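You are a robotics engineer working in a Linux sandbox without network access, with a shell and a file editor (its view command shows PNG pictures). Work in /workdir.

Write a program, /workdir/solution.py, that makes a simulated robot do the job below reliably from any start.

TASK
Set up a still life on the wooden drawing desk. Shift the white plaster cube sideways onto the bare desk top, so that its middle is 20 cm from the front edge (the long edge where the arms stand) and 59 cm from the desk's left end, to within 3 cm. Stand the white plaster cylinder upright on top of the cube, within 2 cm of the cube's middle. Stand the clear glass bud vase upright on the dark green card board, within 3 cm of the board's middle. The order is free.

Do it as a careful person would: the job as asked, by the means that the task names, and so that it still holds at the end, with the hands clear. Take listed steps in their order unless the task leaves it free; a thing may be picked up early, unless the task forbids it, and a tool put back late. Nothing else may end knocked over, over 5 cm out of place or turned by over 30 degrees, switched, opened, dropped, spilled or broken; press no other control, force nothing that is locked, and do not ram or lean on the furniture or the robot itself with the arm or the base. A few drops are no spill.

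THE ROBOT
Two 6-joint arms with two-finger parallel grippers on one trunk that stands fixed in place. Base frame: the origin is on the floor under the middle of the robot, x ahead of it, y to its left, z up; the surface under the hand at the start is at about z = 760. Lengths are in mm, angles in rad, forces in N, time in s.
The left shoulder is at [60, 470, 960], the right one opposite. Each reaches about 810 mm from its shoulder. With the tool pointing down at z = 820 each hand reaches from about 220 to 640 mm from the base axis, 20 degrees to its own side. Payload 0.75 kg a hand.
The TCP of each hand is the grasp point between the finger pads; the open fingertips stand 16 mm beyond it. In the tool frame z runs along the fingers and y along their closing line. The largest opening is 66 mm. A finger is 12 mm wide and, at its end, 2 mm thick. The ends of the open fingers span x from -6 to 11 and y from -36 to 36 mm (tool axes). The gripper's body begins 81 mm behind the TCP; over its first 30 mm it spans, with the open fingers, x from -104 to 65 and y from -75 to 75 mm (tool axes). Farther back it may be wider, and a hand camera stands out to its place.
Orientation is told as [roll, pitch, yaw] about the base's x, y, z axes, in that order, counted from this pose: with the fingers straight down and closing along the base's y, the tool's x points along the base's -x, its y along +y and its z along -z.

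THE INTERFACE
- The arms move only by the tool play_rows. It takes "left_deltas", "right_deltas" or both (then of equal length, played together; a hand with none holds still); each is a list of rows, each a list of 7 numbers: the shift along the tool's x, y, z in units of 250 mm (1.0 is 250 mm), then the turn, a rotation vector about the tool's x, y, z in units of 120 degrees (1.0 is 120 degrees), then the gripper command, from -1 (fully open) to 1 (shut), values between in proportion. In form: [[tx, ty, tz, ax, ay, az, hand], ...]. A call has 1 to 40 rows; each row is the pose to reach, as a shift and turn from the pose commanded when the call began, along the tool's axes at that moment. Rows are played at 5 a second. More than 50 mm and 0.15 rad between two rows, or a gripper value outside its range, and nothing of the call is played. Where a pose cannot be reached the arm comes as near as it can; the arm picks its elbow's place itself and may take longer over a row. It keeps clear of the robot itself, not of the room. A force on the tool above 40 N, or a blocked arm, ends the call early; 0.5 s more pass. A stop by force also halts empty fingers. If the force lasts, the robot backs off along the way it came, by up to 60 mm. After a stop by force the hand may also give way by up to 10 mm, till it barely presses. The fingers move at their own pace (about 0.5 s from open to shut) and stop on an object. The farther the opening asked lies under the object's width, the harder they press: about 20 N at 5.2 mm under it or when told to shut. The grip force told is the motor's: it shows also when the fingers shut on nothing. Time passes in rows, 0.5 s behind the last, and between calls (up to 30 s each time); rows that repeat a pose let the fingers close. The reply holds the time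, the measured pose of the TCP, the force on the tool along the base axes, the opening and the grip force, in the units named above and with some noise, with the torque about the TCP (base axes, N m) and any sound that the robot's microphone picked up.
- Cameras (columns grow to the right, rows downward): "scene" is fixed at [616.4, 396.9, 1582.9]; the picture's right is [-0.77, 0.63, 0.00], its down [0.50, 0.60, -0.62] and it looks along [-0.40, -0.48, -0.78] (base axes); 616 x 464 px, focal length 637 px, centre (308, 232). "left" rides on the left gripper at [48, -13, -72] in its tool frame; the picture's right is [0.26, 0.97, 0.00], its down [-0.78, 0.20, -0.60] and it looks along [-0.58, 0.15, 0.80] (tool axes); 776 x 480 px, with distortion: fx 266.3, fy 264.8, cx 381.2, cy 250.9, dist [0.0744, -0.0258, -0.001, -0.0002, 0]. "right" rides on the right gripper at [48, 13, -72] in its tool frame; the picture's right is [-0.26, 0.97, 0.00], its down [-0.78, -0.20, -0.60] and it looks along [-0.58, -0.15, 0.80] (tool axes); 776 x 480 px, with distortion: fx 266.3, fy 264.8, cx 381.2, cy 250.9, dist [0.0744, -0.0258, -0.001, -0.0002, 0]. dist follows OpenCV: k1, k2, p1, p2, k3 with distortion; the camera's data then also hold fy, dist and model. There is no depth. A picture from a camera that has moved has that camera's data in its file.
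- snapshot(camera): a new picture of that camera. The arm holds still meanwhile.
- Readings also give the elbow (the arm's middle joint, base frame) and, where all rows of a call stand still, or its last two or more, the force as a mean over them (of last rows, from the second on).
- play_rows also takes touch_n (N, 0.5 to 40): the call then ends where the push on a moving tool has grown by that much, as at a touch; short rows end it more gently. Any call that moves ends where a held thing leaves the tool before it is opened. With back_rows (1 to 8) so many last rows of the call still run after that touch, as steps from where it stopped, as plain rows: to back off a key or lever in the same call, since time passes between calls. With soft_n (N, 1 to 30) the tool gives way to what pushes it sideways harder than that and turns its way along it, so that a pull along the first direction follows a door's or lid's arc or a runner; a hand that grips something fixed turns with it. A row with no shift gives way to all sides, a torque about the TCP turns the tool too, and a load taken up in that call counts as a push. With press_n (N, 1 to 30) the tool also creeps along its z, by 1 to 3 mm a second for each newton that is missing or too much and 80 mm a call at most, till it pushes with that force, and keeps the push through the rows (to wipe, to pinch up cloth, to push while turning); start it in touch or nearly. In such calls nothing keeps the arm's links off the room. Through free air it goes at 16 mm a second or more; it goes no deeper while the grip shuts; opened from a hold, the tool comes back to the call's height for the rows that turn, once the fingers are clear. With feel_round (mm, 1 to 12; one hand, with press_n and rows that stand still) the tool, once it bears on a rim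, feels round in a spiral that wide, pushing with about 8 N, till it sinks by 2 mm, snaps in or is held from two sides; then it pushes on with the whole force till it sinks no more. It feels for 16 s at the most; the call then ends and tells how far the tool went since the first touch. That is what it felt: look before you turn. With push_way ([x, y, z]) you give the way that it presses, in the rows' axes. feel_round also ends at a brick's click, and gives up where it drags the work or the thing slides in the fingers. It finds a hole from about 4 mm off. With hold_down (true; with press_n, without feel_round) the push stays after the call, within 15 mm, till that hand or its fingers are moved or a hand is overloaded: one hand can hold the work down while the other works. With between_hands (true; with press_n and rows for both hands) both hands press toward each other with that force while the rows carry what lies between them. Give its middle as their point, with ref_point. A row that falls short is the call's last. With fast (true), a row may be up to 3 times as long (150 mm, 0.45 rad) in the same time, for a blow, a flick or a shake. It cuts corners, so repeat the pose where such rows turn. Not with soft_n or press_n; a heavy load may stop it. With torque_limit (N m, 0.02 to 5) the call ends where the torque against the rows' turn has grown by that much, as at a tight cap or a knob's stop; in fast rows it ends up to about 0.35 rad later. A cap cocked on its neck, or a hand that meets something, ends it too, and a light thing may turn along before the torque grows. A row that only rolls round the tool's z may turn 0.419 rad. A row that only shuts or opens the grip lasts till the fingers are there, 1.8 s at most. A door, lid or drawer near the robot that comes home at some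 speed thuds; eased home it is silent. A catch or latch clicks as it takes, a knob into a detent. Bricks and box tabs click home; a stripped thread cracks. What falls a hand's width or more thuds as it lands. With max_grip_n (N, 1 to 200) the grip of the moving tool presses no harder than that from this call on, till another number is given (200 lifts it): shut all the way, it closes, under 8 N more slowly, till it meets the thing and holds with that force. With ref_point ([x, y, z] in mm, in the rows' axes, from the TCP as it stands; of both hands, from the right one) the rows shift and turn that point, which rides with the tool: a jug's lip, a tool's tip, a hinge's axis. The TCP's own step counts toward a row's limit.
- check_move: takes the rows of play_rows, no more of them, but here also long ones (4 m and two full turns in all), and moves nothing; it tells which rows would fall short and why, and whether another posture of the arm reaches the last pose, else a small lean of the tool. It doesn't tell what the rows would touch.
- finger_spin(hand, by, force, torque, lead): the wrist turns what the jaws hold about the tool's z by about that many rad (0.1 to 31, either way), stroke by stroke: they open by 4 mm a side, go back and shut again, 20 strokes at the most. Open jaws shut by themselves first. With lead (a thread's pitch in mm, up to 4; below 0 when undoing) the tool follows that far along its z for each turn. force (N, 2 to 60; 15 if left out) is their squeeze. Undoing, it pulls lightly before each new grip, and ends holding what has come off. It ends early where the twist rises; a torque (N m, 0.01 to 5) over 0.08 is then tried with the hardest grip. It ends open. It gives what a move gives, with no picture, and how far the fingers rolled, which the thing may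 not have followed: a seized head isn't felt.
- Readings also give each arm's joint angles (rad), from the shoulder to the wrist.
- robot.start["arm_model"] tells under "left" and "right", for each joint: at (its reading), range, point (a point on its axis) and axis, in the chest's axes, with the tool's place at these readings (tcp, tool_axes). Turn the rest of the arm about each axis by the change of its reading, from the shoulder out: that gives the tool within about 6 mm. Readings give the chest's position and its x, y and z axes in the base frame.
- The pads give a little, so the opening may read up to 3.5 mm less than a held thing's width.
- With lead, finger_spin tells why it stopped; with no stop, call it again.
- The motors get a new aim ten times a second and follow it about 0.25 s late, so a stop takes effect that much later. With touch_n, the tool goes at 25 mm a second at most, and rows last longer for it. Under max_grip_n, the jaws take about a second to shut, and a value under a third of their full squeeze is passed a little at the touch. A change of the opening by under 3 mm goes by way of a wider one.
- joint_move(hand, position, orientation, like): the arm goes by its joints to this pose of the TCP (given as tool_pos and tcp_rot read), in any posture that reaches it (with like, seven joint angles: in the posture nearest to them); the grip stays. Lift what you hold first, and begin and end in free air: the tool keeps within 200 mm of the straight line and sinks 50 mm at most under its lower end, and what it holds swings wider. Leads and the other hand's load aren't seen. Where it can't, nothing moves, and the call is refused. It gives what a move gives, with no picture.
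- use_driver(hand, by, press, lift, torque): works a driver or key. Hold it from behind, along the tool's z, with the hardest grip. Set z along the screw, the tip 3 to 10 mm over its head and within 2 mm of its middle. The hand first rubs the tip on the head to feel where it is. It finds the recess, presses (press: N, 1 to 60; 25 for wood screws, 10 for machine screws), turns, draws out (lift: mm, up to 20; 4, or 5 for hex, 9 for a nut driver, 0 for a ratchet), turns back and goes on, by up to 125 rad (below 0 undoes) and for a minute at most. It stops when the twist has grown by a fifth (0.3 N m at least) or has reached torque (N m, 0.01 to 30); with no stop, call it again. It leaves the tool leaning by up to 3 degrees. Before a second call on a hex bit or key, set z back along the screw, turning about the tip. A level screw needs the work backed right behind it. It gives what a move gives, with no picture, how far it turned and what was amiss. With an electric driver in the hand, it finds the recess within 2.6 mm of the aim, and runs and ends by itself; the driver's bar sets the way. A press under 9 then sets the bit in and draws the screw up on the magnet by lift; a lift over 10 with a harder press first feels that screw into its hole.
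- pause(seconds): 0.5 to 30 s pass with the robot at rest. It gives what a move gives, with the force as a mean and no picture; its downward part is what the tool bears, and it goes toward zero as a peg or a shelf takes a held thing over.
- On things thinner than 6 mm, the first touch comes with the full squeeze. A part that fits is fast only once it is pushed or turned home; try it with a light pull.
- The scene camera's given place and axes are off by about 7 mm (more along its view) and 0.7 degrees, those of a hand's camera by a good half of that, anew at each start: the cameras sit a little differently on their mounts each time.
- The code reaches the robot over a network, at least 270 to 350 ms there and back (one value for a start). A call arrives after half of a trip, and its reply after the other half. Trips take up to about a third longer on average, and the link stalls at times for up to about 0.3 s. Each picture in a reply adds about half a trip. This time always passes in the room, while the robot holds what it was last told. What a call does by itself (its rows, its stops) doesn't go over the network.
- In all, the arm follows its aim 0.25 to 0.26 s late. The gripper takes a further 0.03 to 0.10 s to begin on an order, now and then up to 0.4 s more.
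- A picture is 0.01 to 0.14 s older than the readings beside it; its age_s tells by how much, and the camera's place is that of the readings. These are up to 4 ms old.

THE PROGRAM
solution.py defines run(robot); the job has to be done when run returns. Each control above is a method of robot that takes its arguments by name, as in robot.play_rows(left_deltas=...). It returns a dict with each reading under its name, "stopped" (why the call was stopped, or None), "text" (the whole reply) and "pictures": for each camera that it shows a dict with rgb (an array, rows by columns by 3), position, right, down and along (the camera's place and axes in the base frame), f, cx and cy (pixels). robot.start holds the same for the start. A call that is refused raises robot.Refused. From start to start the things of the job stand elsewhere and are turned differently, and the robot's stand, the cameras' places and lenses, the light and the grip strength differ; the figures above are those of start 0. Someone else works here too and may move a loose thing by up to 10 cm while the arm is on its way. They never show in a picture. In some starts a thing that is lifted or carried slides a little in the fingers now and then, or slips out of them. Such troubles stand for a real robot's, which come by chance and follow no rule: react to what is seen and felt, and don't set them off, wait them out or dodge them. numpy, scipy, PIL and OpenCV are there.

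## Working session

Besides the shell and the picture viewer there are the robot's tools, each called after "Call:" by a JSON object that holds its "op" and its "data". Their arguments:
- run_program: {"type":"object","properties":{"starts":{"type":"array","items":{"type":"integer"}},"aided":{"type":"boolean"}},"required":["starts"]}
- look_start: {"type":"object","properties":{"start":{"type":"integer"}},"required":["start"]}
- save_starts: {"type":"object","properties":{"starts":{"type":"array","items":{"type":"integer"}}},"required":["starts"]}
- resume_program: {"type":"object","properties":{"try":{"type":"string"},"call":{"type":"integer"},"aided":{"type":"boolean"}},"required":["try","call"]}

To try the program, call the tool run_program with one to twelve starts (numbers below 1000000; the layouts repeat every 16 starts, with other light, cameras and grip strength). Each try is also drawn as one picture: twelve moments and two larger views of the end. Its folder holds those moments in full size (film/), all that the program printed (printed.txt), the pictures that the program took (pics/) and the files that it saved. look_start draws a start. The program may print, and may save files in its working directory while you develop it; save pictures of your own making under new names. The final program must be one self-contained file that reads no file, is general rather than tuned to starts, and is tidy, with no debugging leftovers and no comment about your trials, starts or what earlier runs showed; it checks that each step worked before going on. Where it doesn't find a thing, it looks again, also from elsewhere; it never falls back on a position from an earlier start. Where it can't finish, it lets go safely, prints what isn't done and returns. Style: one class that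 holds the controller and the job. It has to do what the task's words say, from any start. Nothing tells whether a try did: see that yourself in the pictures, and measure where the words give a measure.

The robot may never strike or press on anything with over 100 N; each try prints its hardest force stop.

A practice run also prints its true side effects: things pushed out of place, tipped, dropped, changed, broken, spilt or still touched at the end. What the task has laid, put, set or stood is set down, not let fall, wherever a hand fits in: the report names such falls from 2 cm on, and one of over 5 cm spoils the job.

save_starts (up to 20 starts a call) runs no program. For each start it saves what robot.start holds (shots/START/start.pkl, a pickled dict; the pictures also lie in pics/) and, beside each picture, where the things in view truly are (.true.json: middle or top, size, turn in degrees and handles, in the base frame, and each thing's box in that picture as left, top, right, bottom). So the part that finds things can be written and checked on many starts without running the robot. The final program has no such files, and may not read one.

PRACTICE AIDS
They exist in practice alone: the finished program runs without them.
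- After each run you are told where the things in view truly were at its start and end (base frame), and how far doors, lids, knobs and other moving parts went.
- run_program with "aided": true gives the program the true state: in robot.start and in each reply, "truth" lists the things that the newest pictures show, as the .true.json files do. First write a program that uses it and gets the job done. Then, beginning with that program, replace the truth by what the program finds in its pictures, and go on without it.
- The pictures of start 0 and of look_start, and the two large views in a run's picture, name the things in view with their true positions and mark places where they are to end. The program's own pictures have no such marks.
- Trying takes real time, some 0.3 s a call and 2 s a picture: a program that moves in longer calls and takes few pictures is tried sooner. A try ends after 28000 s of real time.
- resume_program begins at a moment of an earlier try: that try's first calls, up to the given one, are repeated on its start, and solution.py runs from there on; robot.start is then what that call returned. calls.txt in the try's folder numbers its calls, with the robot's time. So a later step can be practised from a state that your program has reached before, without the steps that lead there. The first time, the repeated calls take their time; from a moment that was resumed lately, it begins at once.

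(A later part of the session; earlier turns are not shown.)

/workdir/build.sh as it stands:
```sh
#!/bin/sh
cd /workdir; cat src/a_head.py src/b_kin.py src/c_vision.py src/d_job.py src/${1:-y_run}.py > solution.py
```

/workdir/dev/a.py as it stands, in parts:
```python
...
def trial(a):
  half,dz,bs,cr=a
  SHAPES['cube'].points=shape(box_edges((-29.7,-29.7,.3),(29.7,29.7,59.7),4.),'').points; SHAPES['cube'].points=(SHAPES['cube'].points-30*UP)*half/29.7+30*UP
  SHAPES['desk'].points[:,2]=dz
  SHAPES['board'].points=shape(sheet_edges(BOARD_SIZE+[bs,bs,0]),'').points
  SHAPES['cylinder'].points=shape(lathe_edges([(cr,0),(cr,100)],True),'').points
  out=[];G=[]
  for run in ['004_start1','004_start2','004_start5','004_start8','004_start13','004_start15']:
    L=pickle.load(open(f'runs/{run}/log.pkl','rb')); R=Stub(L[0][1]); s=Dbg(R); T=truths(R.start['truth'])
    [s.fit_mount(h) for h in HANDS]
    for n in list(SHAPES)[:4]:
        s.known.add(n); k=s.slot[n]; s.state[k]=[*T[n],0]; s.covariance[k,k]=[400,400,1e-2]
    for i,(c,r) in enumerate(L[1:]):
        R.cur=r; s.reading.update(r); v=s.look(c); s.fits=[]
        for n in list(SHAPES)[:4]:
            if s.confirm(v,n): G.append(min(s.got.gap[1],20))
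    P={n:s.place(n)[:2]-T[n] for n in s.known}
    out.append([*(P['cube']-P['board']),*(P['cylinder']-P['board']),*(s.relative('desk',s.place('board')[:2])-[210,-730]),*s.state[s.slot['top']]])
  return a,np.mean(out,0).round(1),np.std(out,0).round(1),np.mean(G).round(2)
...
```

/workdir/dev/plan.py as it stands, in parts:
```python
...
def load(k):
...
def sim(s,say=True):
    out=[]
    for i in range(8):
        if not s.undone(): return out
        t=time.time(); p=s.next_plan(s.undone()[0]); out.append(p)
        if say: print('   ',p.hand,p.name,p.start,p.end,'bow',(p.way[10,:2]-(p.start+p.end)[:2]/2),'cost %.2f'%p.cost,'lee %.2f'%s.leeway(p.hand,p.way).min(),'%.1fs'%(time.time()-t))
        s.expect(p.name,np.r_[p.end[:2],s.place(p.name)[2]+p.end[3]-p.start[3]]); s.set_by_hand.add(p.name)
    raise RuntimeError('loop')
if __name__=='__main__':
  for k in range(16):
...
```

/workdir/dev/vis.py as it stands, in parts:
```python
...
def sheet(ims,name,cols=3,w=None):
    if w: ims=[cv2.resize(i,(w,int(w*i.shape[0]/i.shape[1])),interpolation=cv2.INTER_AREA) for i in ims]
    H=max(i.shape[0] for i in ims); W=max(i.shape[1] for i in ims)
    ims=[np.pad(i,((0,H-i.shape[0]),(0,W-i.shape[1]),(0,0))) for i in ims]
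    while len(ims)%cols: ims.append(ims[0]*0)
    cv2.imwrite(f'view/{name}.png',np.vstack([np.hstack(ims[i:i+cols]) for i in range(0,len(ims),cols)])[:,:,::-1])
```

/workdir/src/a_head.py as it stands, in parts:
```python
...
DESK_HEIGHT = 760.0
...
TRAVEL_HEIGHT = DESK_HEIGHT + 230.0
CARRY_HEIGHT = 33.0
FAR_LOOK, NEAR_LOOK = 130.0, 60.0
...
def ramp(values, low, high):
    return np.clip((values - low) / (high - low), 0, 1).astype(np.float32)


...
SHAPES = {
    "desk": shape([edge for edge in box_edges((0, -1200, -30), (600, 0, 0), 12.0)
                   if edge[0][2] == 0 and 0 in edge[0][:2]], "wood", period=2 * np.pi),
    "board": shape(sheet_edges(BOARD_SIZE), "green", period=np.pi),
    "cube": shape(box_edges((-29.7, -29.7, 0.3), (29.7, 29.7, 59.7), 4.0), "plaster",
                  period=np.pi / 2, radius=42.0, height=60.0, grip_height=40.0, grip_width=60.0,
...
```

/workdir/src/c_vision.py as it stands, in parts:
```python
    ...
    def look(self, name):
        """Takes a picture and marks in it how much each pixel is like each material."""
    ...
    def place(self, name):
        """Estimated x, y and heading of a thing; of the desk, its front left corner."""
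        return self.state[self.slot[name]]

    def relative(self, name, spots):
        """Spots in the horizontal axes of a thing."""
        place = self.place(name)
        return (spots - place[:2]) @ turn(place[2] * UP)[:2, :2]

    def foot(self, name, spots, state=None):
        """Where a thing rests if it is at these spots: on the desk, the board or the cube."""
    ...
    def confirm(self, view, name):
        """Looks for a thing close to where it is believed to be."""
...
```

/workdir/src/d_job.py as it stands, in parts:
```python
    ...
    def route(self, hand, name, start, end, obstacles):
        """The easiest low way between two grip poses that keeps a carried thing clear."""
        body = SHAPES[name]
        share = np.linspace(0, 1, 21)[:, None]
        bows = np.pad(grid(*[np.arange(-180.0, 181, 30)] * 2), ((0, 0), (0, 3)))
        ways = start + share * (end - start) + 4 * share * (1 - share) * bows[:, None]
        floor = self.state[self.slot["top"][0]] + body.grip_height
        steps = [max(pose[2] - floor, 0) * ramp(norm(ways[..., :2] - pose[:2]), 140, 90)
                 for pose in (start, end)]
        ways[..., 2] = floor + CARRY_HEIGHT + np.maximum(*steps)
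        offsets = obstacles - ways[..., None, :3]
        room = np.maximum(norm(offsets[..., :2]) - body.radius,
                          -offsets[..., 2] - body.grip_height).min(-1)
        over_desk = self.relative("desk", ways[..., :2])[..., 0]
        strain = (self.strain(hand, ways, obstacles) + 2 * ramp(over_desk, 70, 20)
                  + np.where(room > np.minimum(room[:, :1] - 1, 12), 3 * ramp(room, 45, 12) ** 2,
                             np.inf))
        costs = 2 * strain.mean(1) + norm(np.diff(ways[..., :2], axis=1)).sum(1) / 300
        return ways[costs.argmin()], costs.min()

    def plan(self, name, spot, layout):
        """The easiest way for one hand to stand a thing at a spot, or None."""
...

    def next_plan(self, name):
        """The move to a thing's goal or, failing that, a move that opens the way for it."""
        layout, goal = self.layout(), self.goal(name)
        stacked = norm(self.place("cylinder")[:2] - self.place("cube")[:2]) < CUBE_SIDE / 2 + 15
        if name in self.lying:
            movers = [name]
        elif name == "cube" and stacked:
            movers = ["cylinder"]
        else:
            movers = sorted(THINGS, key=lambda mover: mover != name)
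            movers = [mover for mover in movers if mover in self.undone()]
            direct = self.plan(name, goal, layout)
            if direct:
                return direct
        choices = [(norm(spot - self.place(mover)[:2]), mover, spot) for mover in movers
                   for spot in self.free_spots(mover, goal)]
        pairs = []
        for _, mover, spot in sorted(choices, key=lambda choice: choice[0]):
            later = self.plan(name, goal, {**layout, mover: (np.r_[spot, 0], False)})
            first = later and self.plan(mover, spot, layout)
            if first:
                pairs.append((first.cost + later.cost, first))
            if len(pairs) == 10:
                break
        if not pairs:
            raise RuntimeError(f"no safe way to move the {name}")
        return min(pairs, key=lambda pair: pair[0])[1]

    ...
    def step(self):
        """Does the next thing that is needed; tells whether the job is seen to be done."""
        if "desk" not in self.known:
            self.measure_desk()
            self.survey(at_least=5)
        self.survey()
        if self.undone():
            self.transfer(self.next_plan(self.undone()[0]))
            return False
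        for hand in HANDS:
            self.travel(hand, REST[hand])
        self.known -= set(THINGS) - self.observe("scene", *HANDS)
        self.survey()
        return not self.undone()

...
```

```bash
cd /workdir && python3 - <<'E'
p='src/d_job.py'; s=open(p).read()
a=s.index('        over_desk = self.relative'); b=s.index('        costs = 2 * strain')
s=s[:a]+'''        inland = self.relative("desk", ways[..., :2])[..., 0]
        strain = (self.strain(hand, ways, obstacles) + 3 * ramp(room, 45, 12) ** 2
                  + 2 * ramp(inland, 90, 40) + ramp(inland, 260, 330))
        for margin, least in ((room, 12), (inland, 45)):
            strain[margin < min(margin[0, 0] - 1, least)] = np.inf
'''+s[b:]
a=s.index('    def next_plan'); b=s.index('        choices = [(norm')
s=s[:a]+'''    def next_plan(self):
        """A move of a thing to its goal or, failing that, a move that opens the way for one."""
        undone = self.undone()
        for name in self.lying & self.known:
            return self.opening_plan(name, [name])
        if "cube" in undone and self.foot("cylinder", self.place("cylinder")[:2])[2] > DESK_HEIGHT + 40:
            return self.opening_plan("cube", ["cylinder"])
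        for name in ["cube"] if "cube" in undone else undone:
            direct = self.plan(name, self.goal(name), self.layout())
            if direct:
                return direct
        return self.opening_plan(undone[0], undone)

    def opening_plan(self, name, movers):
        """A move of one of the movers to a free spot, after which a thing can go to its goal."""
        layout, goal = self.layout(), self.goal(name)
'''+s[b:]
s=s.replace("self.next_plan(self.undone()[0])","self.next_plan()")
open(p,'w').write(s)
E
sed -i 's/CARRY_HEIGHT = 33.0/CARRY_HEIGHT = 37.0/' src/a_head.py; sed -i 's/s.next_plan(s.undone()\[0\])/s.next_plan()/' dev/plan.py; python3 dev/plan.py | grep -v cube; ./build.sh z_dev
```

```text
    left cylinder [350.   184.   828.     0.     0.44] [470.   -20.   888.    -0.4    0.44] bow [-30.   0.] cost 1.37 lee 0.29 0.2s
    left vase [478.   113.   878.    -1.8    0.35] [365.    95.   878.    -1.8    0.35] bow [0. 0.] cost 0.38 lee 0.53 3.2s
    right vase [365.    95.   878.     1.     0.44] [ 480.   -160.    880.      1.      0.44] bow [-60. -30.] cost 1.40 lee 0.36 0.1s
    left cylinder [384.   106.   828.    -1.4    0.44] [470.   -20.   888.    -1.2    0.44] bow [-30.  30.] cost 0.80 lee 0.35 0.3s
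    left vase [525.   202.   878.    -1.8    0.35] [365.   120.   878.    -1.8    0.35] bow [0. 0.] cost 0.60 lee 0.53 4.4s
    right vase [365.   120.   878.     1.2    0.52] [ 480.   -160.    880.      1.2     0.52] bow [-60. -60.] cost 1.67 lee 0.32 0.1s
    left vase [543.   133.   878.    -1.     0.61] [ 430.   -110.    880.     -1.      0.61] bow [ 30. -30.] cost 2.54 lee 0.25 0.1s
    left cylinder [329.   142.   828.    -1.8    0.35] [420.    30.   888.    -1.8    0.35] bow [-30.  30.] cost 0.68 lee 0.50 0.2s
    left vase [508.    98.   878.    -1.     0.61] [ 430.   -110.    880.     -1.      0.61] bow [60.  0.] cost 2.44 lee 0.26 0.1s
    left cylinder [403.   168.   828.    -1.8    0.35] [420.    30.   888.    -1.8    0.35] bow [ 0. 30.] cost 0.64 lee 0.50 0.1s
    left vase [525.   134.   878.    -1.     0.61] [ 430.   -110.    880.     -1.      0.61] bow [ 30. -30.] cost 2.64 lee 0.26 0.1s
    left cylinder [377.   176.   828.    -1.8    0.35] [420.    30.   888.    -1.8    0.35] bow [ 0. 30.] cost 0.66 lee 0.50 0.1s
    left cylinder [382.    65.   828.    -0.6    0.44] [470.   -20.   888.    -0.6    0.44] bow [-30.  30.] cost 0.81 lee 0.36 0.3s
    left vase [462.   161.   878.    -2.2    0.35] [365.    95.   878.    -2.2    0.35] bow [0. 0.] cost 0.39 lee 0.57 3.5s
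    right vase [365.    95.   878.     1.     0.44] [ 480.   -160.    880.      1.      0.44] bow [-60. -30.] cost 1.40 lee 0.36 0.1s
    left vase [462.   178.   878.    -1.4    0.61] [ 430.   -110.    880.     -1.2     0.61] bow [90.  0.] cost 2.71 lee 0.23 0.1s
    left cylinder [328.   174.   828.    -1.8    0.35] [420.    30.   888.    -1.8    0.35] bow [-30.  30.] cost 0.75 lee 0.50 0.2s
    right vase [382.    75.   878.     1.2    0.44] [ 430.   -160.    880.      1.2     0.44] bow [-90.   0.] cost 2.02 lee 0.40 0.1s
    left cylinder [268.   172.   828.    -1.8    0.35] [420.   -20.   888.    -1.6    0.35] bow [60.  0.] cost 1.39 lee 0.38 0.2s
    right vase [513.     2.   878.     0.8    0.44] [ 430.   -160.    880.      0.8     0.44] bow [ 30. -60.] cost 1.72 lee 0.27 0.1s
    left cylinder [411.   111.   828.    -1.2    0.35] [420.   -20.   888.    -1.2    0.35] bow [ 0. 30.] cost 0.60 lee 0.45 0.2s
    right vase [454.    80.   878.     1.2    0.61] [ 480.   -160.    880.      1.2     0.61] bow [-120.   30.] cost 2.33 lee 0.27 0.1s
    left cylinder [505.   174.   828.    -1.     0.44] [470.   -20.   888.    -1.     0.44] bow [ 0. 30.] cost 0.82 lee 0.38 0.1s
    left cylinder [359.   129.   828.    -0.2    0.35] [470.    30.   888.    -0.2    0.35] bow [-30.  30.] cost 0.68 lee 0.42 0.2s
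    left vase [494.   193.   878.    -0.8    0.35] [365.    70.   878.    -0.8    0.35] bow [-30.   0.] cost 0.63 lee 0.56 4.0s
    right vase [365.    70.   878.     0.2    0.44] [ 480.   -110.    880.      0.6     0.44] bow [-30. -60.] cost 1.12 lee 0.28 0.1s
    left vase [474.   121.   878.    -1.2    0.61] [ 430.   -110.    880.     -1.2     0.61] bow [90. 30.] cost 2.78 lee 0.23 0.1s
    left cylinder [312.   140.   828.    -1.8    0.35] [420.    30.   888.    -1.8    0.35] bow [-30.  30.] cost 0.69 lee 0.50 0.2s
    right vase [427.    93.   878.     1.2    0.52] [ 430.   -160.    880.      1.2     0.52] bow [-120.   30.] cost 2.26 lee 0.23 0.1s
    left cylinder [395.   194.   828.    -1.4    0.35] [420.   -20.   888.    -1.4    0.35] bow [ 0. 60.] cost 0.81 lee 0.42 0.1s
    right vase [422.    97.   878.     1.     0.52] [ 430.   -160.    880.      1.2     0.52] bow [120.   0.] cost 2.91 lee 0.15 0.1s
    left cylinder [323.    17.   828.    -0.6    0.35] [420.   -20.   888.    -0.6    0.35] bow [30.  0.] cost 0.73 lee 0.44 0.2s
    left cylinder [404.   125.   828.     0.     0.44] [470.   -20.   888.    -0.6    0.44] bow [-30.  30.] cost 0.89 lee 0.36 0.3s
    left vase [500.   176.   878.    -2.     0.35] [365.    95.   878.    -2.     0.35] bow [0. 0.] cost 0.52 lee 0.53 3.6s
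    right vase [365.    95.   878.     1.     0.44] [ 480.   -160.    880.      1.      0.44] bow [-60. -30.] cost 1.40 lee 0.36 0.1s
    left vase [458.   196.   878.    -1.     0.44] [430.   -60.   880.    -1.     0.44] bow [90.  0.] cost 2.08 lee 0.33 0.1s
    left cylinder [311.   182.   828.    -2.2    0.35] [420.    80.   888.    -2.2    0.35] bow [-30.  30.] cost 0.67 lee 0.54 0.2s
```

Call:
{"op": "run_program", "data": {"starts": [0,2]}}

```text
start 0: the program ran to its end; ended at 316 s after 142 calls; force stops 0; side effects: none; picture: runs/006_start0/film.png
truly, at the start (base frame, mm): plaster cube middle [480.0, -160.0, 792.0], turned -90.0 degrees; desk front strip top [405.0, -115.0, 760.0], turned -90.0 degrees; plaster cylinder middle [350.0, 184.0, 810.0], turned -174.0 degrees; bud vase middle [478.0, 113.0, 835.0], turned 112.0 degrees; mount board middle [480.0, -160.0, 761.0], turned -90.0 degrees; push pin middle [588.0, -211.0, 773.0], turned -90.0 degrees; push pin middle [588.0, -79.0, 773.0], turned -90.0 degrees
truly, at the end (base frame, mm): plaster cube middle [470.0, -16.0, 790.0], turned -92.0 degrees; desk front strip top [405.0, -115.0, 760.0], turned -90.0 degrees; plaster cylinder middle [475.0, -20.0, 870.0], turned 166.0 degrees; bud vase middle [479.0, -162.0, 837.0], turned 127.0 degrees; mount board middle [480.0, -160.0, 761.0], turned -90.0 degrees; block magnet middle [613.0, 386.0, 763.0], turned -66.0 degrees; tool drawer middle [475.0, -420.0, 665.0], slid to 0.0 (shut 0.0, open 300.0); wing nut middle [630.0, 517.0, 816.0], turned -90.0 degrees; push pin middle [588.0, -211.0, 773.0], turned -90.0 degrees; washer middle [630.0, 517.0, 804.0], turned -90.0 degrees; washer middle [630.0, 517.0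, 802.0], turned -90.0 degrees; hex lock nut middle [630.0, 517.0, 797.0], turned -90.0 degrees; pen drawer middle [476.0, 190.0, 665.0], slid to 0.0 (shut 0.0, open 300.0)
truly, parts that move: pen drawer slides from 0 (shut) to 300 (open) mm: 0 at the start, 0 to 0 on the way, 0 at the end; tool drawer slides from 0 (shut) to 300 (open) mm: 0 at the start, 0 to 0 on the way, 0 at the end
Trouble: the cylinder is not seen where it was.
The still life is set up.

start 2: the program ran to its end; ended at 215 s after 102 calls; force stops 0; side effects: none; picture: runs/006_start2/film.png
truly, at the start (base frame, mm): plaster cube middle [430.0, -110.0, 792.0], turned -90.0 degrees; desk front strip top [355.0, -65.0, 760.0], turned -90.0 degrees; plaster cylinder middle [329.0, 142.0, 810.0], turned -12.0 degrees; bud vase middle [543.0, 133.0, 835.0], turned 112.0 degrees; mount board middle [430.0, -110.0, 761.0], turned -90.0 degrees; push pin middle [538.0, -161.0, 773.0], turned -90.0 degrees; push pin middle [538.0, -29.0, 773.0], turned -90.0 degrees; push pin middle [555.0, 203.0, 773.0], turned -90.0 degrees; pencil study sheet middle [635.0, -95.0, 760.0], its own corners [[530.0, -21.0, 760.0], [530.0, -169.0, 760.0], [740.0, -169.0, 760.0], [740.0, -21.0, 760.0]], 100% lying open; eraser middle [600.0, 45.0, 766.0], turned -20.0 degrees; pen drawer middle [426.0, 240.0, 665.0], slid to 0.0 (shut 0.0, open 300.0)
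truly, at the end (base frame, mm): plaster cube middle [422.0, 34.0, 790.0], turned -91.0 degrees; desk front strip top [355.0, -65.0, 760.0], turned -90.0 degrees; plaster cylinder middle [423.0, 34.0, 870.0], turned -12.0 degrees; bud vase middle [431.0, -113.0, 837.0], turned 112.0 degrees; mount board middle [430.0, -110.0, 761.0], turned -90.0 degrees; block magnet middle [563.0, 436.0, 763.0], turned -66.0 degrees; push pin middle [538.0, -161.0, 773.0], turned -90.0 degrees; push pin middle [555.0, 203.0, 773.0], turned -90.0 degrees; wing nut middle [580.0, 567.0, 816.0], turned -90.0 degrees; washer middle [580.0, 567.0, 804.0], turned -90.0 degrees; washer middle [580.0, 567.0, 802.0], turned -90.0 degrees; hex lock nut middle [580.0, 567.0, 797.0], turned -90.0 degrees; mount board middle [550.0, -585.0, 761.0], turned -87.0 degrees; spare sheet middle [660.0, -335.0, 760.0], its own corners [[509.0, -234.0, 760.0], [514.0, -444.0, 760.0], [811.0, -436.0, 760.0], [806.0, -226.0, 760.0]], 100% lying open
truly, parts that move: pen drawer slides from 0 (shut) to 300 (open) mm: 0 at the start, 0 to 0 on the way, 0 at the end; desk lamp switch turns from -22 (shut) to 22 (open) degrees: -22 at the start, -22 to -22 on the way, -22 at the end
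The still life is set up.
```

```bash
cd /workdir && grep -v -E "conf  ok" runs/006_start0/dev.txt | cut -c1-170
```

```text
0 LOOK 1 left [ 274.1    95.8  1081.3    -0.     -0.01]
0 LOOK 2 right [ 302.9  -183.8  1073.8     0.     -0.01]
6 TEXT ["left joints allow a turn about the tool's z of: [3.142, -2.967]"]
6 LOOK 3 left [ 351.5   440.6  1056.5     0.     -0.27]
6     3 desk DISC  ok s0.90 v0.60 [280.97 568.43   0.01] [280.97 568.43   0.01]
10 TEXT ["left joints allow a turn about the tool's z of: [3.316, -2.618]"]
10 LOOK 4 left [368.77 507.51 988.97   0.5   -0.31]
15 TEXT ["left joints allow a turn about the tool's z of: [2.269, -3.84]"]
15 LOOK 5 left [ 349.65  400.88 1001.49   -1.05   -0.  ]
15     5 board DISC  NO s0.70 v1.00 [ 485.98 -150.07   -0.01] 
15     5 cube DISC  ok s0.81 v1.00 [ 487.8  -167.56    1.56] [ 487.8  -167.56    1.56]
15     5 cylinder DISC  NO s1.00 v0.52 [357.15 180.9    0.  ] 
15     5 vase DISC  ok s0.89 v1.00 [485.39 106.89   0.  ] [485.39 106.89   0.  ]
25 TEXT ["right joints allow a turn about the tool's z of: [3.84, -2.269]"]
28 TEXT ["left joints allow a turn about the tool's z of: [3.491, -2.618]"]
28 LOOK 6 left [ 333.38  220.84 1075.48   -0.34    0.04]
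28     6 cylinder DISC  ok s0.95 v1.00 [353.96 182.04   0.  ] [353.96 182.04   0.  ]
36 TEXT ["left joints allow a turn about the tool's z of: [4.014, -1.92]"]
36 LOOK 7 left [ 341.14   58.66 1060.42    0.     -0.15]
36     7 cube conf  NO s0.43 v0.25 [ 459.3  -122.85    1.56] 
36     7 board DISC  NO s0.86 v0.27 [ 503.58 -189.27    1.58] 
36     7 cube DISC  NO s0.47 v0.40 [ 637.62 -107.39    0.  ] 
42 TEXT ["left joints allow a turn about the tool's z of: [3.142, -2.793]"]
42 LOOK 8 left [ 357.9    29.61 1014.32   -0.8     0.16]
42     8 board DISC  NO s0.60 v0.57 [ 454.1  -138.28    1.56] 
42     8 cylinder DISC  NO s0.23 v1.00 [445.82  98.42   0.  ] 
49 TEXT ["left joints allow a turn about the tool's z of: [2.094, -3.84]"]
54 TEXT ["right joints allow a turn about the tool's z of: [2.094, -3.84]"]
54 LOOK 9 right [ 341.9  -128.6  1051.4     0.01   -0.01]
54     9 cylinder conf  NO s1.00 v0.31 [355.52 180.71   0.  ] 
54     9 vase conf  NO s0.35 v0.44 [468.38  99.79   0.  ] 
54     9 board DISC  ok s0.93 v0.83 [ 477.88 -166.41   -0.01] [ 477.88 -166.41   -0.01]
54     9 cylinder DISC  NO s1.00 v0.31 [355.   180.34   0.  ] 
54     9 vase DISC  NO s0.94 v0.32 [479.2  104.48   0.  ] 
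54 PLAN right cube [ 480.33 -166.14  802.15    1.55    0.44] [472.45 -22.23 800.15   1.55   0.44] mid [ 476.39 -124.19  839.15    1.55    0.44] cost 0.61
62 TEXT ["right joints allow a turn about the tool's z of: [4.363, -1.571]"]
62 LOOK 10 right [ 479.08 -220.65  919.56    1.54    0.45]
66 TEXT ["right joints allow a turn about the tool's z of: [4.363, -1.571]"]
66 move right [ 485.31 -188.56  856.13    1.56    0.44] miss [-0.95  1.02  0.44] F [-15.7, -8.3, 2.1] w 65.9
66 LOOK 11 right [ 484.5  -187.62  856.41    1.57    0.43]
66     11 desk conf  NO s0.65 v0.45 [335.29 577.16  -0.02] 
66     11 board conf  NO s1.00 v0.35 [ 485.47 -160.72   -0.  ] 
66     11 board DISC  NO s1.00 v0.33 [ 485.57 -162.03    0.  ] 
68 TEXT ["right joints allow a turn about the tool's z of: [4.363, -1.571]"]
70 TEXT ["right joints allow a turn about the tool's z of: [4.363, -1.571]"]
72 TEXT ["right joints allow a turn about the tool's z of: [4.363, -1.571]"]
72 move right [ 485.57 -188.49  856.15    1.56    0.44] miss [-0.57  0.57  1.02] F [-4.1, -3.5, -7.1] w 65.9
74 TEXT ["right joints allow a turn about the tool's z of: [4.538, -1.571]"]
74 move right [ 485.68 -172.43  821.71    1.56    0.44] miss [ 1.02 -0.14  0.33] F [-16.7, -9.4, 2.2] w 65.9
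76 TEXT ["right joints allow a turn about the tool's z of: [4.538, -1.571]"]
76 move right [ 485.75 -163.13  801.77    1.56    0.44] miss [-1.49 -0.64 -0.5 ] F [-13.5, -8.3, 5.1] w 65.9
78 TEXT ["right joints allow a turn about the tool's z of: [4.538, -1.571]"]
78 grip right 1.0 59.6 19.9 [ 485.28 -163.14  801.6     1.56    0.43]
81 TEXT ["right joints allow a turn about the tool's z of: [4.363, -1.571]"]
82 TEXT ["right joints allow a turn about the tool's z of: [4.363, -1.571]"]
82 move right [ 480.33 -166.14  839.15    1.55    0.44] miss [0.18 0.56 0.32] F [-1.8, -0.3, -13.0] w 59.6
86 TEXT ["right joints allow a turn about the tool's z of: [4.014, -1.92]"]
86 LOOK 12 left [ 297.03  375.62 1034.06   -1.13    0.14]
86 LOOK 13 scene 
86     12 board conf  NO s0.44 v1.00 [ 485.07 -159.39   -0.  ] 
86     13 board conf  NO s0.49 v1.00 [ 479.63 -161.24   -0.  ] 
86     12 board DISC  NO s0.43 v1.00 [ 483.1  -156.98   -0.  ] 
86     13 board DISC  NO s0.49 v1.00 [ 485.12 -159.77   -0.  ] 
90 TEXT ["right joints allow a turn about the tool's z of: [4.014, -1.92]"]
90 move right [476.88 -18.8  820.15   1.55   0.44] miss [-1.16  0.84 -0.34] F [-20.5, -18.2, 0.0] w 59.6
92 TEXT ["right joints allow a turn about the tool's z of: [4.014, -1.92]"]
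92 move right [476.88 -18.8  815.31   1.55   0.44] miss [-0.8   0.28 -0.34] F [3.9, 3.7, 4.2] w 59.6
94 TEXT ["right joints allow a turn about the tool's z of: [4.014, -1.92]"]
94 move right [476.88 -18.8  810.46   1.55   0.44] miss [1.2  0.48 1.99] F [-16.0, -13.9, 1.6] w 59.6
95 TEXT ["right joints allow a turn about the tool's z of: [4.014, -1.92]"]
95 move right [476.88 -18.8  807.95   1.55   0.44] miss [-0.33 -1.28 -1.52] F [4.4, 4.8, 3.5] w 59.6
97 TEXT ["right joints allow a turn about the tool's z of: [4.014, -1.92]"]
97 move right [476.88 -18.8  801.94   1.55   0.44] miss [1.98 0.12 1.47] F [-11.0, -9.3, 2.7] w 59.6
98 TEXT ["right joints allow a turn about the tool's z of: [4.014, -1.92]"]
98 move right [476.88 -18.8  798.9    1.55   0.44] miss [2.35 0.46 3.86] F [16.0, 10.2, 7.9] w 59.6
100 TEXT ["right joints allow a turn about the tool's z of: [4.014, -1.92]"]
100 move right [476.88 -18.8  798.26   1.55   0.44] miss [ 1.56 -0.03  4.28] F [2.7, -0.9, 7.7] w 59.6
102 TEXT ["right joints allow a turn about the tool's z of: [4.014, -1.92]"]
102 grip right -1.0 65.9 0.0 [475.51 -19.45 796.66   1.55   0.42]
105 TEXT ["right joints allow a turn about the tool's z of: [4.014, -1.92]"]
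105 move right [475.1  -44.11 851.35   1.55   0.42] miss [-2.07 -1.3  -4.09] F [22.0, 19.4, -4.0] w 65.9
108 TEXT ["right joints allow a turn about the tool's z of: [4.014, -1.92]"]
108 move right [475.63 -73.73 917.97   1.55   0.44] miss [-0.85  1.49  2.11] F [19.4, 16.1, -1.9] w 65.9
108 LOOK 14 right [475.12 -72.35 919.81   1.55   0.44]
108 PLAN left cylinder [355.16 182.99 826.87   0.     0.52] [476.81 -18.93 886.87  -0.2    0.52] mid [415.98  22.03 923.87  -0.1    0.52] cost 1.42
113 TEXT ["right joints allow a turn about the tool's z of: [3.84, -2.094]"]
117 TEXT ["left joints allow a turn about the tool's z of: [4.538, -1.396]"]
117 LOOK 15 left [291.56 185.12 930.8   -0.01   0.52]
117     15 board conf  NO s0.90 v0.37 [ 488.08 -157.89    0.  ] 
117     15 board DISC  NO s0.84 v0.38 [ 484.92 -158.33    0.02] 
121 TEXT ["left joints allow a turn about the tool's z of: [4.538, -1.396]"]
123 TEXT ["left joints allow a turn about the tool's z of: [4.538, -1.396]"]
125 TEXT ["left joints allow a turn about the tool's z of: [4.538, -1.396]"]
126 TEXT ["left joints allow a turn about the tool's z of: [4.538, -1.396]"]
126 move left [325.1  182.78 878.55   0.     0.52] miss [ 0.59  1.61 -2.17] F [-0.3, -3.1, 5.6] w 65.7
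126 LOOK 16 left [325.64 184.54 876.34  -0.01   0.53]
126     16 cylinder conf  NO s0.16 v0.95 [380.5  210.05   0.  ] 
126     16 cube DISC  NO s0.27 v0.67 [438.59   6.27   0.74] 
126     16 cylinder DISC  NO s0.24 v0.86 [361.75 218.31   0.  ] 
126 LETGO
129 TEXT ["left joints allow a turn about the tool's z of: [4.538, -1.396]"]
129 grip left -1.0 65.7 0.0 [325.14 185.23 875.73  -0.01   0.52]
132 TEXT ["left joints allow a turn about the tool's z of: [4.538, -1.396]"]
132 move left [295.14 185.47 927.69  -0.01   0.52] miss [-0.25 -2.27  2.81] F [2.6, -2.4, -10.2] w 65.7
137 TEXT ["left joints allow a turn about the tool's z of: [2.269, -3.84]"]
137 LOOK 17 left [350.67 400.04 997.67  -1.05  -0.  ]
137     17 cylinder DISC  ok s0.97 v1.00 [413.71 227.57   0.  ] [413.71 227.57   0.  ]
137 PLAN left cylinder [413.71 227.57 826.36   0.2    0.52] [475.6  -17.44 886.36  -0.2    0.52] mid [384.65 105.07 863.36   0.     0.52] cost 1.42
143 TEXT ["left joints allow a turn about the tool's z of: [4.538, -1.396]"]
143 LOOK 18 left [348.98 214.95 938.83   0.2    0.53]
143     18 cube conf  NO s0.04 v0.60 [506.86   1.07   1.51] 
143     18 cube DISC  NO s0.33 v1.00 [475.72 110.7    1.07] 
143     18 vase DISC  NO s0.21 v0.62 [444.94 140.57   0.  ] 
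147 TEXT ["left joints allow a turn about the tool's z of: [4.538, -1.396]"]
147 move left [384.54 221.49 877.98   0.2    0.52] miss [-0.83  0.76  0.27] F [-9.2, 9.0, 2.9] w 65.7
147 LOOK 19 left [383.89 222.23 878.12   0.2    0.52]
147     19 cube DISC  NO s0.24 v0.74 [492.9  103.98   0.86] 
150 TEXT ["left joints allow a turn about the tool's z of: [4.538, -1.396]"]
150 move left [384.62 221.24 878.46   0.2    0.52] miss [-0.24 -1.69  0.82] F [1.4, -0.3, -9.6] w 65.7
152 TEXT ["left joints allow a turn about the tool's z of: [4.712, -1.396]"]
152 move left [403.24 225.02 845.55   0.2    0.52] miss [ 1.15  0.4  -1.52] F [-8.9, 7.4, 4.5] w 65.7
154 TEXT ["left joints allow a turn about the tool's z of: [4.712, -1.396]"]
154 move left [414.02 227.2  826.49   0.2    0.52] miss [-0.12  0.93  0.44] F [-9.2, 7.8, 4.6] w 65.7
156 TEXT ["left joints allow a turn about the tool's z of: [4.712, -1.396]"]
156 grip left 1.0 53.4 19.4 [414.6  227.83 827.14   0.21   0.52]
159 TEXT ["left joints allow a turn about the tool's z of: [4.538, -1.396]"]
160 TEXT ["left joints allow a turn about the tool's z of: [4.538, -1.396]"]
160 move left [413.71 227.57 863.36   0.2    0.52] miss [-0.91  0.51  0.54] F [0.1, -1.0, -12.5] w 53.4
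166 TEXT ["left joints allow a turn about the tool's z of: [3.84, -2.094]"]
166 LOOK 20 right [ 297.24 -374.25 1032.38    1.1     0.13]
166 LOOK 21 scene 
166     20 desk conf  NO s0.41 v0.29 [307.39 583.85  -0.02] 
166     21 board conf  NO s0.63 v1.00 [ 484.5  -160.83   -0.  ] 
170 TEXT ["left joints allow a turn about the tool's z of: [3.84, -2.094]"]
171 TEXT ["left joints allow a turn about the tool's z of: [3.84, -2.094]"]
173 TEXT ["left joints allow a turn about the tool's z of: [3.84, -2.094]"]
173 move left [475.18 -18.23 906.36  -0.2    0.52] miss [-0.82 -1.29  2.09] F [-0.2, -0.4, -11.4] w 53.4
174 TEXT ["left joints allow a turn about the tool's z of: [3.84, -2.094]"]
174 move left [475.18 -18.23 903.95  -0.2    0.52] miss [1.58 0.21 7.45] F [2.1, -4.1, 3.6] w 53.4
177 TEXT ["left joints allow a turn about the tool's z of: [3.84, -2.094]"]
177 grip left -1.0 65.9 0.0 [476.66 -17.22 911.08  -0.19   0.53]
180 TEXT ["left joints allow a turn about the tool's z of: [3.84, -2.094]"]
180 move left [446.79 -11.33 962.78  -0.19   0.53] miss [ 1.09  0.69 -0.08] F [12.9, -18.8, -1.6] w 65.9
182 TEXT ["left joints allow a turn about the tool's z of: [4.014, -2.094]"]
182 move left [411.48  -5.32 998.95  -0.2    0.52] miss [-0.69 -0.45  0.91] F [14.4, -22.6, 1.9] w 65.9
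182 LOOK 22 left [ 411.01   -5.75 1000.5    -0.2     0.53]
182     22 cube conf  NO s0.96 v0.32 [472.97 -19.05   1.53] 
182     22 cube DISC  NO s1.00 v0.37 [473.13 -18.45   1.53] 
182 PLAN left vase [482.29 111.15 876.33  -1.8    0.35] [370.79  95.54 876.33  -1.8    0.35] mid [426.54 103.34 913.33  -1.8    0.35] cost 0.38
190 TEXT ["left joints allow a turn about the tool's z of: [1.745, -4.363]"]
190 LOOK 23 left [ 493.45  154.12 1001.91   -1.81    0.37]
190     23 board conf  NO s0.63 v0.60 [ 483.68 -160.97   -0.  ] 
190     23 board DISC  NO s0.65 v0.59 [ 482.95 -160.76   -0.  ] 
194 TEXT ["left joints allow a turn about the tool's z of: [1.745, -4.363]"]
196 TEXT ["left joints allow a turn about the tool's z of: [1.745, -4.363]"]
198 TEXT ["left joints allow a turn about the tool's z of: [1.745, -4.189]"]
198 move left [486.75 131.05 932.84  -1.8    0.35] miss [-0.54 -0.66  0.36] F [18.9, -9.9, 1.8] w 65.9
198 LOOK 24 left [486.21 130.43 933.33  -1.79   0.35]
198     24 board conf  NO s0.62 v0.57 [ 483.65 -159.78   -0.  ] 
198     24 board DISC  NO s0.62 v0.57 [ 483.42 -159.74    0.  ] 
198     24 cylinder DISC  NO s0.38 v1.00 [477.18  27.92   0.  ] 
201 TEXT ["left joints allow a turn about the tool's z of: [1.745, -4.363]"]
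202 TEXT ["left joints allow a turn about the tool's z of: [1.745, -4.363]"]
204 TEXT ["left joints allow a turn about the tool's z of: [1.745, -4.363]"]
206 TEXT ["left joints allow a turn about the tool's z of: [1.745, -4.363]"]
206 move left [486.85 131.05 932.93  -1.8    0.35] miss [-0.26  0.42 -0.09] F [20.5, -12.9, 1.1] w 65.9
208 TEXT ["left joints allow a turn about the tool's z of: [1.745, -4.363]"]
208 move left [483.9  118.39 897.22  -1.8    0.35] miss [-0.14 -0.15  0.92] F [1.9, -0.3, 4.7] w 65.9
210 TEXT ["left joints allow a turn about the tool's z of: [1.745, -4.363]"]
210 move left [482.19 111.06 876.55  -1.8    0.35] miss [0.84 0.79 0.26] F [2.5, -0.4, 5.6] w 65.9
212 TEXT ["left joints allow a turn about the tool's z of: [1.745, -4.363]"]
212 grip left 1.0 17.4 19.9 [482.12 110.94 874.69  -1.8    0.35]
215 TEXT ["left joints allow a turn about the tool's z of: [1.745, -4.189]"]
215 move left [482.29 111.15 913.33  -1.8    0.35] miss [ 0.98  1.23 -3.6 ] F [-1.9, 0.0, -10.1] w 21.0
218 TEXT ["left joints allow a turn about the tool's z of: [1.745, -4.189]"]
220 TEXT ["left joints allow a turn about the tool's z of: [1.745, -4.189]"]
222 TEXT ["left joints allow a turn about the tool's z of: [1.745, -4.189]"]
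224 TEXT ["left joints allow a turn about the tool's z of: [1.745, -4.189]"]
226 TEXT ["left joints allow a turn about the tool's z of: [1.745, -4.189]"]
226 move left [370.79  95.54 896.33  -1.8    0.35] miss [ 0.23 -2.62  6.93] F [-6.3, -0.9, 23.3] w 20.3
227 TEXT ["left joints allow a turn about the tool's z of: [1.745, -4.189]"]
227 move left [370.79  95.54 898.77  -1.8    0.35] miss [ 2.83 -1.6   4.51] F [1.8, -8.3, 28.0] w 20.0
229 TEXT ["left joints allow a turn about the tool's z of: [1.745, -4.189]"]
229 move left [370.79  95.54 898.78  -1.8    0.35] miss [ 0.34  7.98 -3.02] F [2.8, -4.1, 11.6] w 18.4
231 TEXT ["left joints allow a turn about the tool's z of: [1.745, -4.189]"]
231 move left [370.79  95.54 891.26  -1.8    0.35] miss [ 1.42 -0.22 -6.45] F [-9.3, 8.1, 15.3] w 16.8
232 TEXT ["left joints allow a turn about the tool's z of: [1.745, -4.189]"]
232 move left [370.79  95.54 880.32  -1.8    0.35] miss [ 0.43 -0.91  1.55] F [6.3, -6.2, 22.7] w 16.8
234 TEXT ["left joints allow a turn about the tool's z of: [1.745, -4.189]"]
234 move left [370.79  95.54 877.37  -1.8    0.35] miss [ 0.32  0.37 -0.63] F [5.8, -6.4, 21.4] w 16.6
236 TEXT ["left joints allow a turn about the tool's z of: [1.745, -4.189]"]
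236 move left [370.79  95.54 872.23  -1.8    0.35] miss [0.24 1.08 1.07] F [4.3, -2.3, 22.0] w 16.6
237 TEXT ["left joints allow a turn about the tool's z of: [1.745, -4.189]"]
237 move left [370.79  95.54 868.8   -1.8    0.35] miss [0.57 1.09 1.08] F [0.2, 0.4, 23.0] w 17.1
239 TEXT ["left joints allow a turn about the tool's z of: [1.745, -4.189]"]
239 move left [370.79  95.54 865.38  -1.8    0.35] miss [ 0.27  0.96 -1.11] F [3.4, 0.2, 24.4] w 17.3
242 TEXT ["left joints allow a turn about the tool's z of: [1.745, -4.189]"]
242 grip left -1.0 66.0 0.1 [364.79 102.41 840.88  -1.81   0.32]
245 TEXT ["left joints allow a turn about the tool's z of: [1.745, -4.189]"]
245 move left [369.25 120.88 897.79  -1.81   0.32] miss [-0.13 -0.8  -0.08] F [-0.1, -1.5, -9.3] w 66.0
247 TEXT ["left joints allow a turn about the tool's z of: [1.745, -4.189]"]
247 move left [380.89 138.84 998.49  -1.8    0.35] miss [0.53 0.46 0.17] F [0.6, -1.9, -8.4] w 66.0
247 LOOK 25 left [381.55 139.63 999.19  -1.8    0.34]
247 PLAN right vase [367.24  93.74 876.57   1.     0.44] [ 483.08 -161.73  878.57    1.      0.44] mid [ 395.16 -124.    915.34    1.      0.44] cost 1.33
252 TEXT ["left joints allow a turn about the tool's z of: [2.094, -3.84]"]
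257 TEXT ["right joints allow a turn about the tool's z of: [2.967, -2.967]"]
257 LOOK 26 right [340.13  47.56 980.3    1.     0.41]
260 TEXT ["right joints allow a turn about the tool's z of: [2.967, -2.967]"]
262 TEXT ["right joints allow a turn about the tool's z of: [2.967, -2.967]"]
262 move right [354.39  73.02 930.96   1.     0.44] miss [ 1.52  0.4  -1.01] F [12.3, 22.7, 0.0] w 65.9
262 LOOK 27 right [356.01  73.31 929.88   1.     0.44]
262     27 cylinder DISC  NO s0.44 v0.53 [600.24 -35.95   0.  ] 
265 TEXT ["right joints allow a turn about the tool's z of: [2.967, -2.967]"]
265 move right [354.98  73.25 930.85   1.     0.44] miss [ 0.51 -1.05  0.95] F [4.1, 6.3, -5.2] w 65.9
267 TEXT ["right joints allow a turn about the tool's z of: [2.967, -2.967]"]
267 move right [363.65  86.77 896.41   1.     0.44] miss [-2.34  1.04  2.43] F [-13.3, -24.4, -0.2] w 65.9
270 TEXT ["right joints allow a turn about the tool's z of: [2.967, -2.967]"]
270 move right [368.68  94.59 876.47   1.     0.44] miss [ 0.25  0.5  -0.93] F [-14.8, -25.6, -0.6] w 65.9
272 TEXT ["right joints allow a turn about the tool's z of: [2.967, -2.967]"]
272 grip right 1.0 17.6 20.4 [369.64  95.67 875.96   1.     0.43]
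274 TEXT ["right joints allow a turn about the tool's z of: [2.967, -2.967]"]
276 TEXT ["right joints allow a turn about the tool's z of: [2.967, -2.967]"]
278 TEXT ["right joints allow a turn about the tool's z of: [2.967, -2.967]"]
279 TEXT ["right joints allow a turn about the tool's z of: [2.967, -2.967]"]
279 move right [367.24  93.74 913.57   1.     0.44] miss [3.13 1.18 6.68] F [-15.3, -26.7, -4.4] w 17.6
284 TEXT ["right joints allow a turn about the tool's z of: [3.665, -2.269]"]
284 LOOK 28 left [ 296.19  373.66 1035.09   -1.14    0.12]
284 LOOK 29 scene 
284     28 cylinder conf  NO s0.57 v0.77 [487.92 -39.17  -0.4 ] 
288 TEXT ["right joints allow a turn about the tool's z of: [3.665, -2.269]"]
288 move right [ 483.9  -160.68  898.57    1.      0.44] miss [-0.48  0.72  0.45] F [-0.2, -1.5, 3.1] w 17.4
290 TEXT ["right joints allow a turn about the tool's z of: [3.665, -2.269]"]
290 move right [ 483.9  -160.68  894.52    1.      0.44] miss [-0.01 -0.74  0.43] F [1.6, 0.3, 5.1] w 17.4
292 TEXT ["right joints allow a turn about the tool's z of: [3.665, -2.269]"]
292 move right [ 483.9  -160.68  890.45    1.      0.44] miss [0.15 0.64 0.62] F [4.2, 1.5, 5.1] w 17.4
293 TEXT ["right joints allow a turn about the tool's z of: [3.665, -2.269]"]
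293 move right [ 483.9  -160.68  886.58    1.      0.44] miss [ 0.01  1.17 -0.21] F [2.9, 2.4, 4.9] w 17.4
295 TEXT ["right joints allow a turn about the tool's z of: [3.665, -2.269]"]
295 move right [ 483.9  -160.68  881.87    1.      0.44] miss [-0.8  -0.4   0.06] F [4.0, 3.4, 4.9] w 17.4
297 TEXT ["right joints allow a turn about the tool's z of: [3.665, -2.269]"]
297 move right [ 483.9  -160.68  877.43    1.      0.44] miss [-0.52 -1.84 -0.47] F [-4.2, -3.3, 4.0] w 17.4
298 TEXT ["right joints allow a turn about the tool's z of: [3.665, -2.269]"]
298 move right [ 483.9  -160.68  872.46    1.      0.44] miss [0.94 0.44 4.75] F [-5.5, -5.5, 9.1] w 17.4
300 TEXT ["right joints allow a turn about the tool's z of: [3.665, -2.269]"]
300 move right [ 483.9  -160.68  872.7     1.      0.44] miss [2.02 2.2  4.81] F [-2.8, -3.6, 10.2] w 17.1
303 TEXT ["right joints allow a turn about the tool's z of: [3.665, -2.269]"]
303 grip right -1.0 65.9 0.0 [ 483.1  -159.49  868.76    1.      0.44]
306 TEXT ["right joints allow a turn about the tool's z of: [3.665, -2.269]"]
306 move right [ 469.52 -180.87  923.15    1.      0.44] miss [1.   0.51 0.92] F [13.1, 8.4, -3.8] w 65.9
308 TEXT ["right joints allow a turn about the tool's z of: [3.665, -2.269]"]
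308 move right [ 454.21 -206.91  996.39    1.      0.44] miss [0.37 0.21 0.19] F [-1.0, -0.4, -9.8] w 65.9
308 LOOK 30 right [ 454.91 -206.55  996.35    1.      0.44]
308     30 cylinder conf  NO s0.57 v0.62 [480.59 -21.44  -0.4 ] 
308     30 cylinder DISC  NO s0.18 v0.86 [465.44 -57.73   0.  ] 
311 TEXT ["left joints allow a turn about the tool's z of: [2.269, -3.84]"]
314 TEXT ["right joints allow a turn about the tool's z of: [3.84, -2.094]"]
314 LOOK 31 scene 
314 LOOK 32 left [ 303.9   367.64 1026.16   -1.15    0.09]
314 LOOK 33 right [ 300.07 -369.8  1032.76    1.1     0.11]
314     32 cylinder conf  NO s0.58 v0.75 [485.46 -34.06  -0.4 ] 
314     33 cylinder conf  NO s0.60 v0.81 [479.6  -22.71  -0.4 ] 
314 END {'desk': array([277.2, 569.8,  -0. ]), 'board': array([ 482.82, -161.83,   -0.  ]), 'cube': array([474.82, -17.79,   1.52]), 'cylinder': array([479.62, -22.25,  -
```

View /workdir/runs/006_start0/film.png

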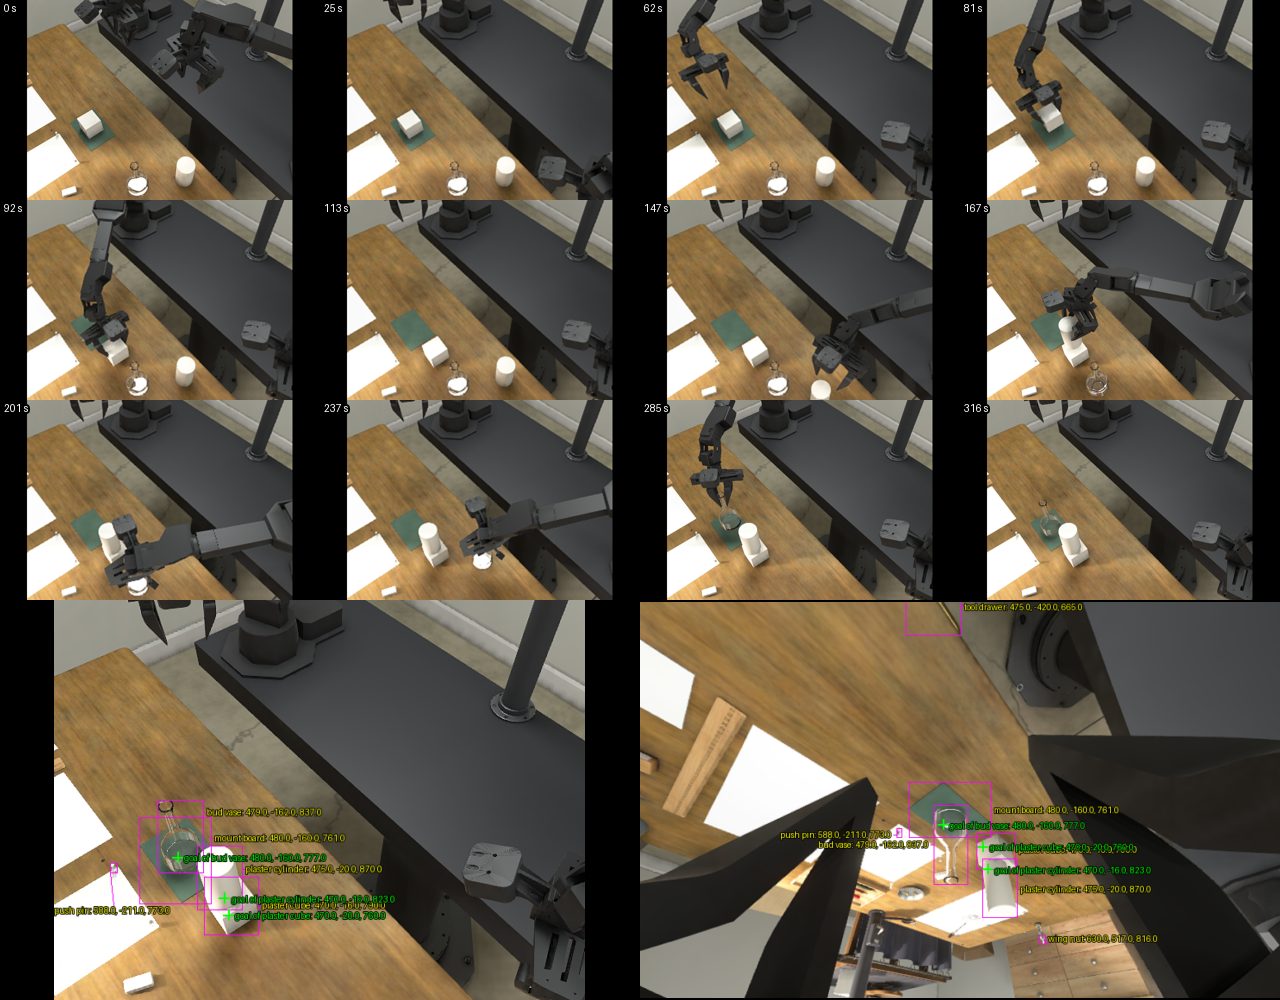

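```bash
cd /workdir && cat > dev/rep.py <<'E'
import sys,time,pickle,copy,os
import numpy as np, cv2
sys.path.insert(0,'dev')
from vis import sheet
np.set_printoptions(suppress=True,linewidth=200,precision=2)
exec(compile(''.join(open('src/'+f).read() for f in ('a_head.py','b_kin.py','c_vision.py','d_job.py')),'solution.py','exec'))
class Stub:
    def __init__(s,start): s.start=start; s.cur=start
    def snapshot(s,camera): return s.cur
def overlay(im,found):
    e=found.edge
    for u,a,us,c in zip(e.pixels,found.agrees,found.usable,e.clear):
        if c: cv2.circle(im,tuple(np.int32(u*16)),12,(0,200,0) if a else (255,0,0) if us else (0,0,255),-1,cv2.LINE_AA,4)
class Dbg(StillLife):
    fits=[]
    def fit(s,*a):
        loc={}
        def tr(fr,ev,arg):
            if ev=='return' and fr.f_code.co_name=='fit' and 'agrees' in fr.f_locals: loc.update(fr.f_locals)
        sys.setprofile(tr)
        try: f=super().fit(*a)
        finally: sys.setprofile(None)
        if f:
            for k in('edge','agrees','usable','misses'): setattr(f,k,loc[k])
            s.fits.append(f)
        return f
    def accept(s,name,found):
        s.got=found; super().accept(name,found)
_c={}
def log(run):
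    if run not in _c: _c.clear(); _c[run]=pickle.load(open(f'runs/{run}/log.pkl','rb'))
    return _c[run]
def at(run,n):
    L=log(run); R=Stub(L[0][1]); s=Dbg(R); c,r=L[n]; R.cur=r; s.reading.update(r)
    s.__dict__.update(copy.deepcopy(r['st'])); return s,s.look(c)
def show(run,n,say=True):
    s,v=at(run,n); im=v.picture['rgb'].copy(); line=f'{run} {n} {v.name}'
    for name in SHAPES:
        s.fits=[]; s.got=None; ok=s.confirm(v,name)
        f=s.got or max(s.fits,key=lambda f:f.support*f.seen,default=None)
        if f: overlay(im,f); line+=f' | {name[:3]} {"ok" if ok else "NO"} s{f.support:.2f} v{f.seen:.2f} {f.state[s.slot["probe"]][:2].round()}'
    if say: print(line)
    cv2.putText(im,f'{run} {n}',(5,20),0,.6,(255,255,0),2)
    return im,s,v
if __name__=='__main__':
    ims=[]
    for a in sys.argv[1:]:
        if '_' in a: run=a
        elif a.isdigit(): im,s,v=show(run,int(a)); ims.append(im)
        else: ims.append(np.dstack([np.uint8(v.like[a]*255)]*3))
    sheet(ims,'rep',2 if len(ims)<5 else 3, None if len(ims)<5 else 640)
E
python3 dev/rep.py 006_start0 12 green 13 green 30 33
```

```text
006_start0 12 left | des ok s0.92 v0.25 [293. 572.] | boa NO s0.44 v1.00 [ 485. -159.] | cyl ok s0.97 v1.00 [356. 183.] | vas ok s0.96 v1.00 [485. 111.]
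006_start0 13 scene | des ok s0.81 v0.57 [265. 542.] | boa NO s0.49 v1.00 [ 480. -161.] | cyl ok s0.95 v1.00 [354. 179.] | vas ok s0.75 v1.00 [481. 113.]
006_start0 30 right | des ok s0.80 v0.30 [276. 561.] | boa ok s0.73 v0.63 [ 484. -161.] | cub ok s0.95 v0.69 [475. -17.] | cyl NO s0.57 v0.62 [481. -21.] | vas ok s0.70 v0.99 [ 483. -164.]
006_start0 33 right | des ok s0.77 v0.29 [292. 583.] | boa ok s0.85 v1.00 [ 483. -163.] | cub ok s1.00 v0.75 [477. -17.] | cyl NO s0.60 v0.81 [480. -23.] | vas ok s0.73 v1.00 [ 484. -162.]
```

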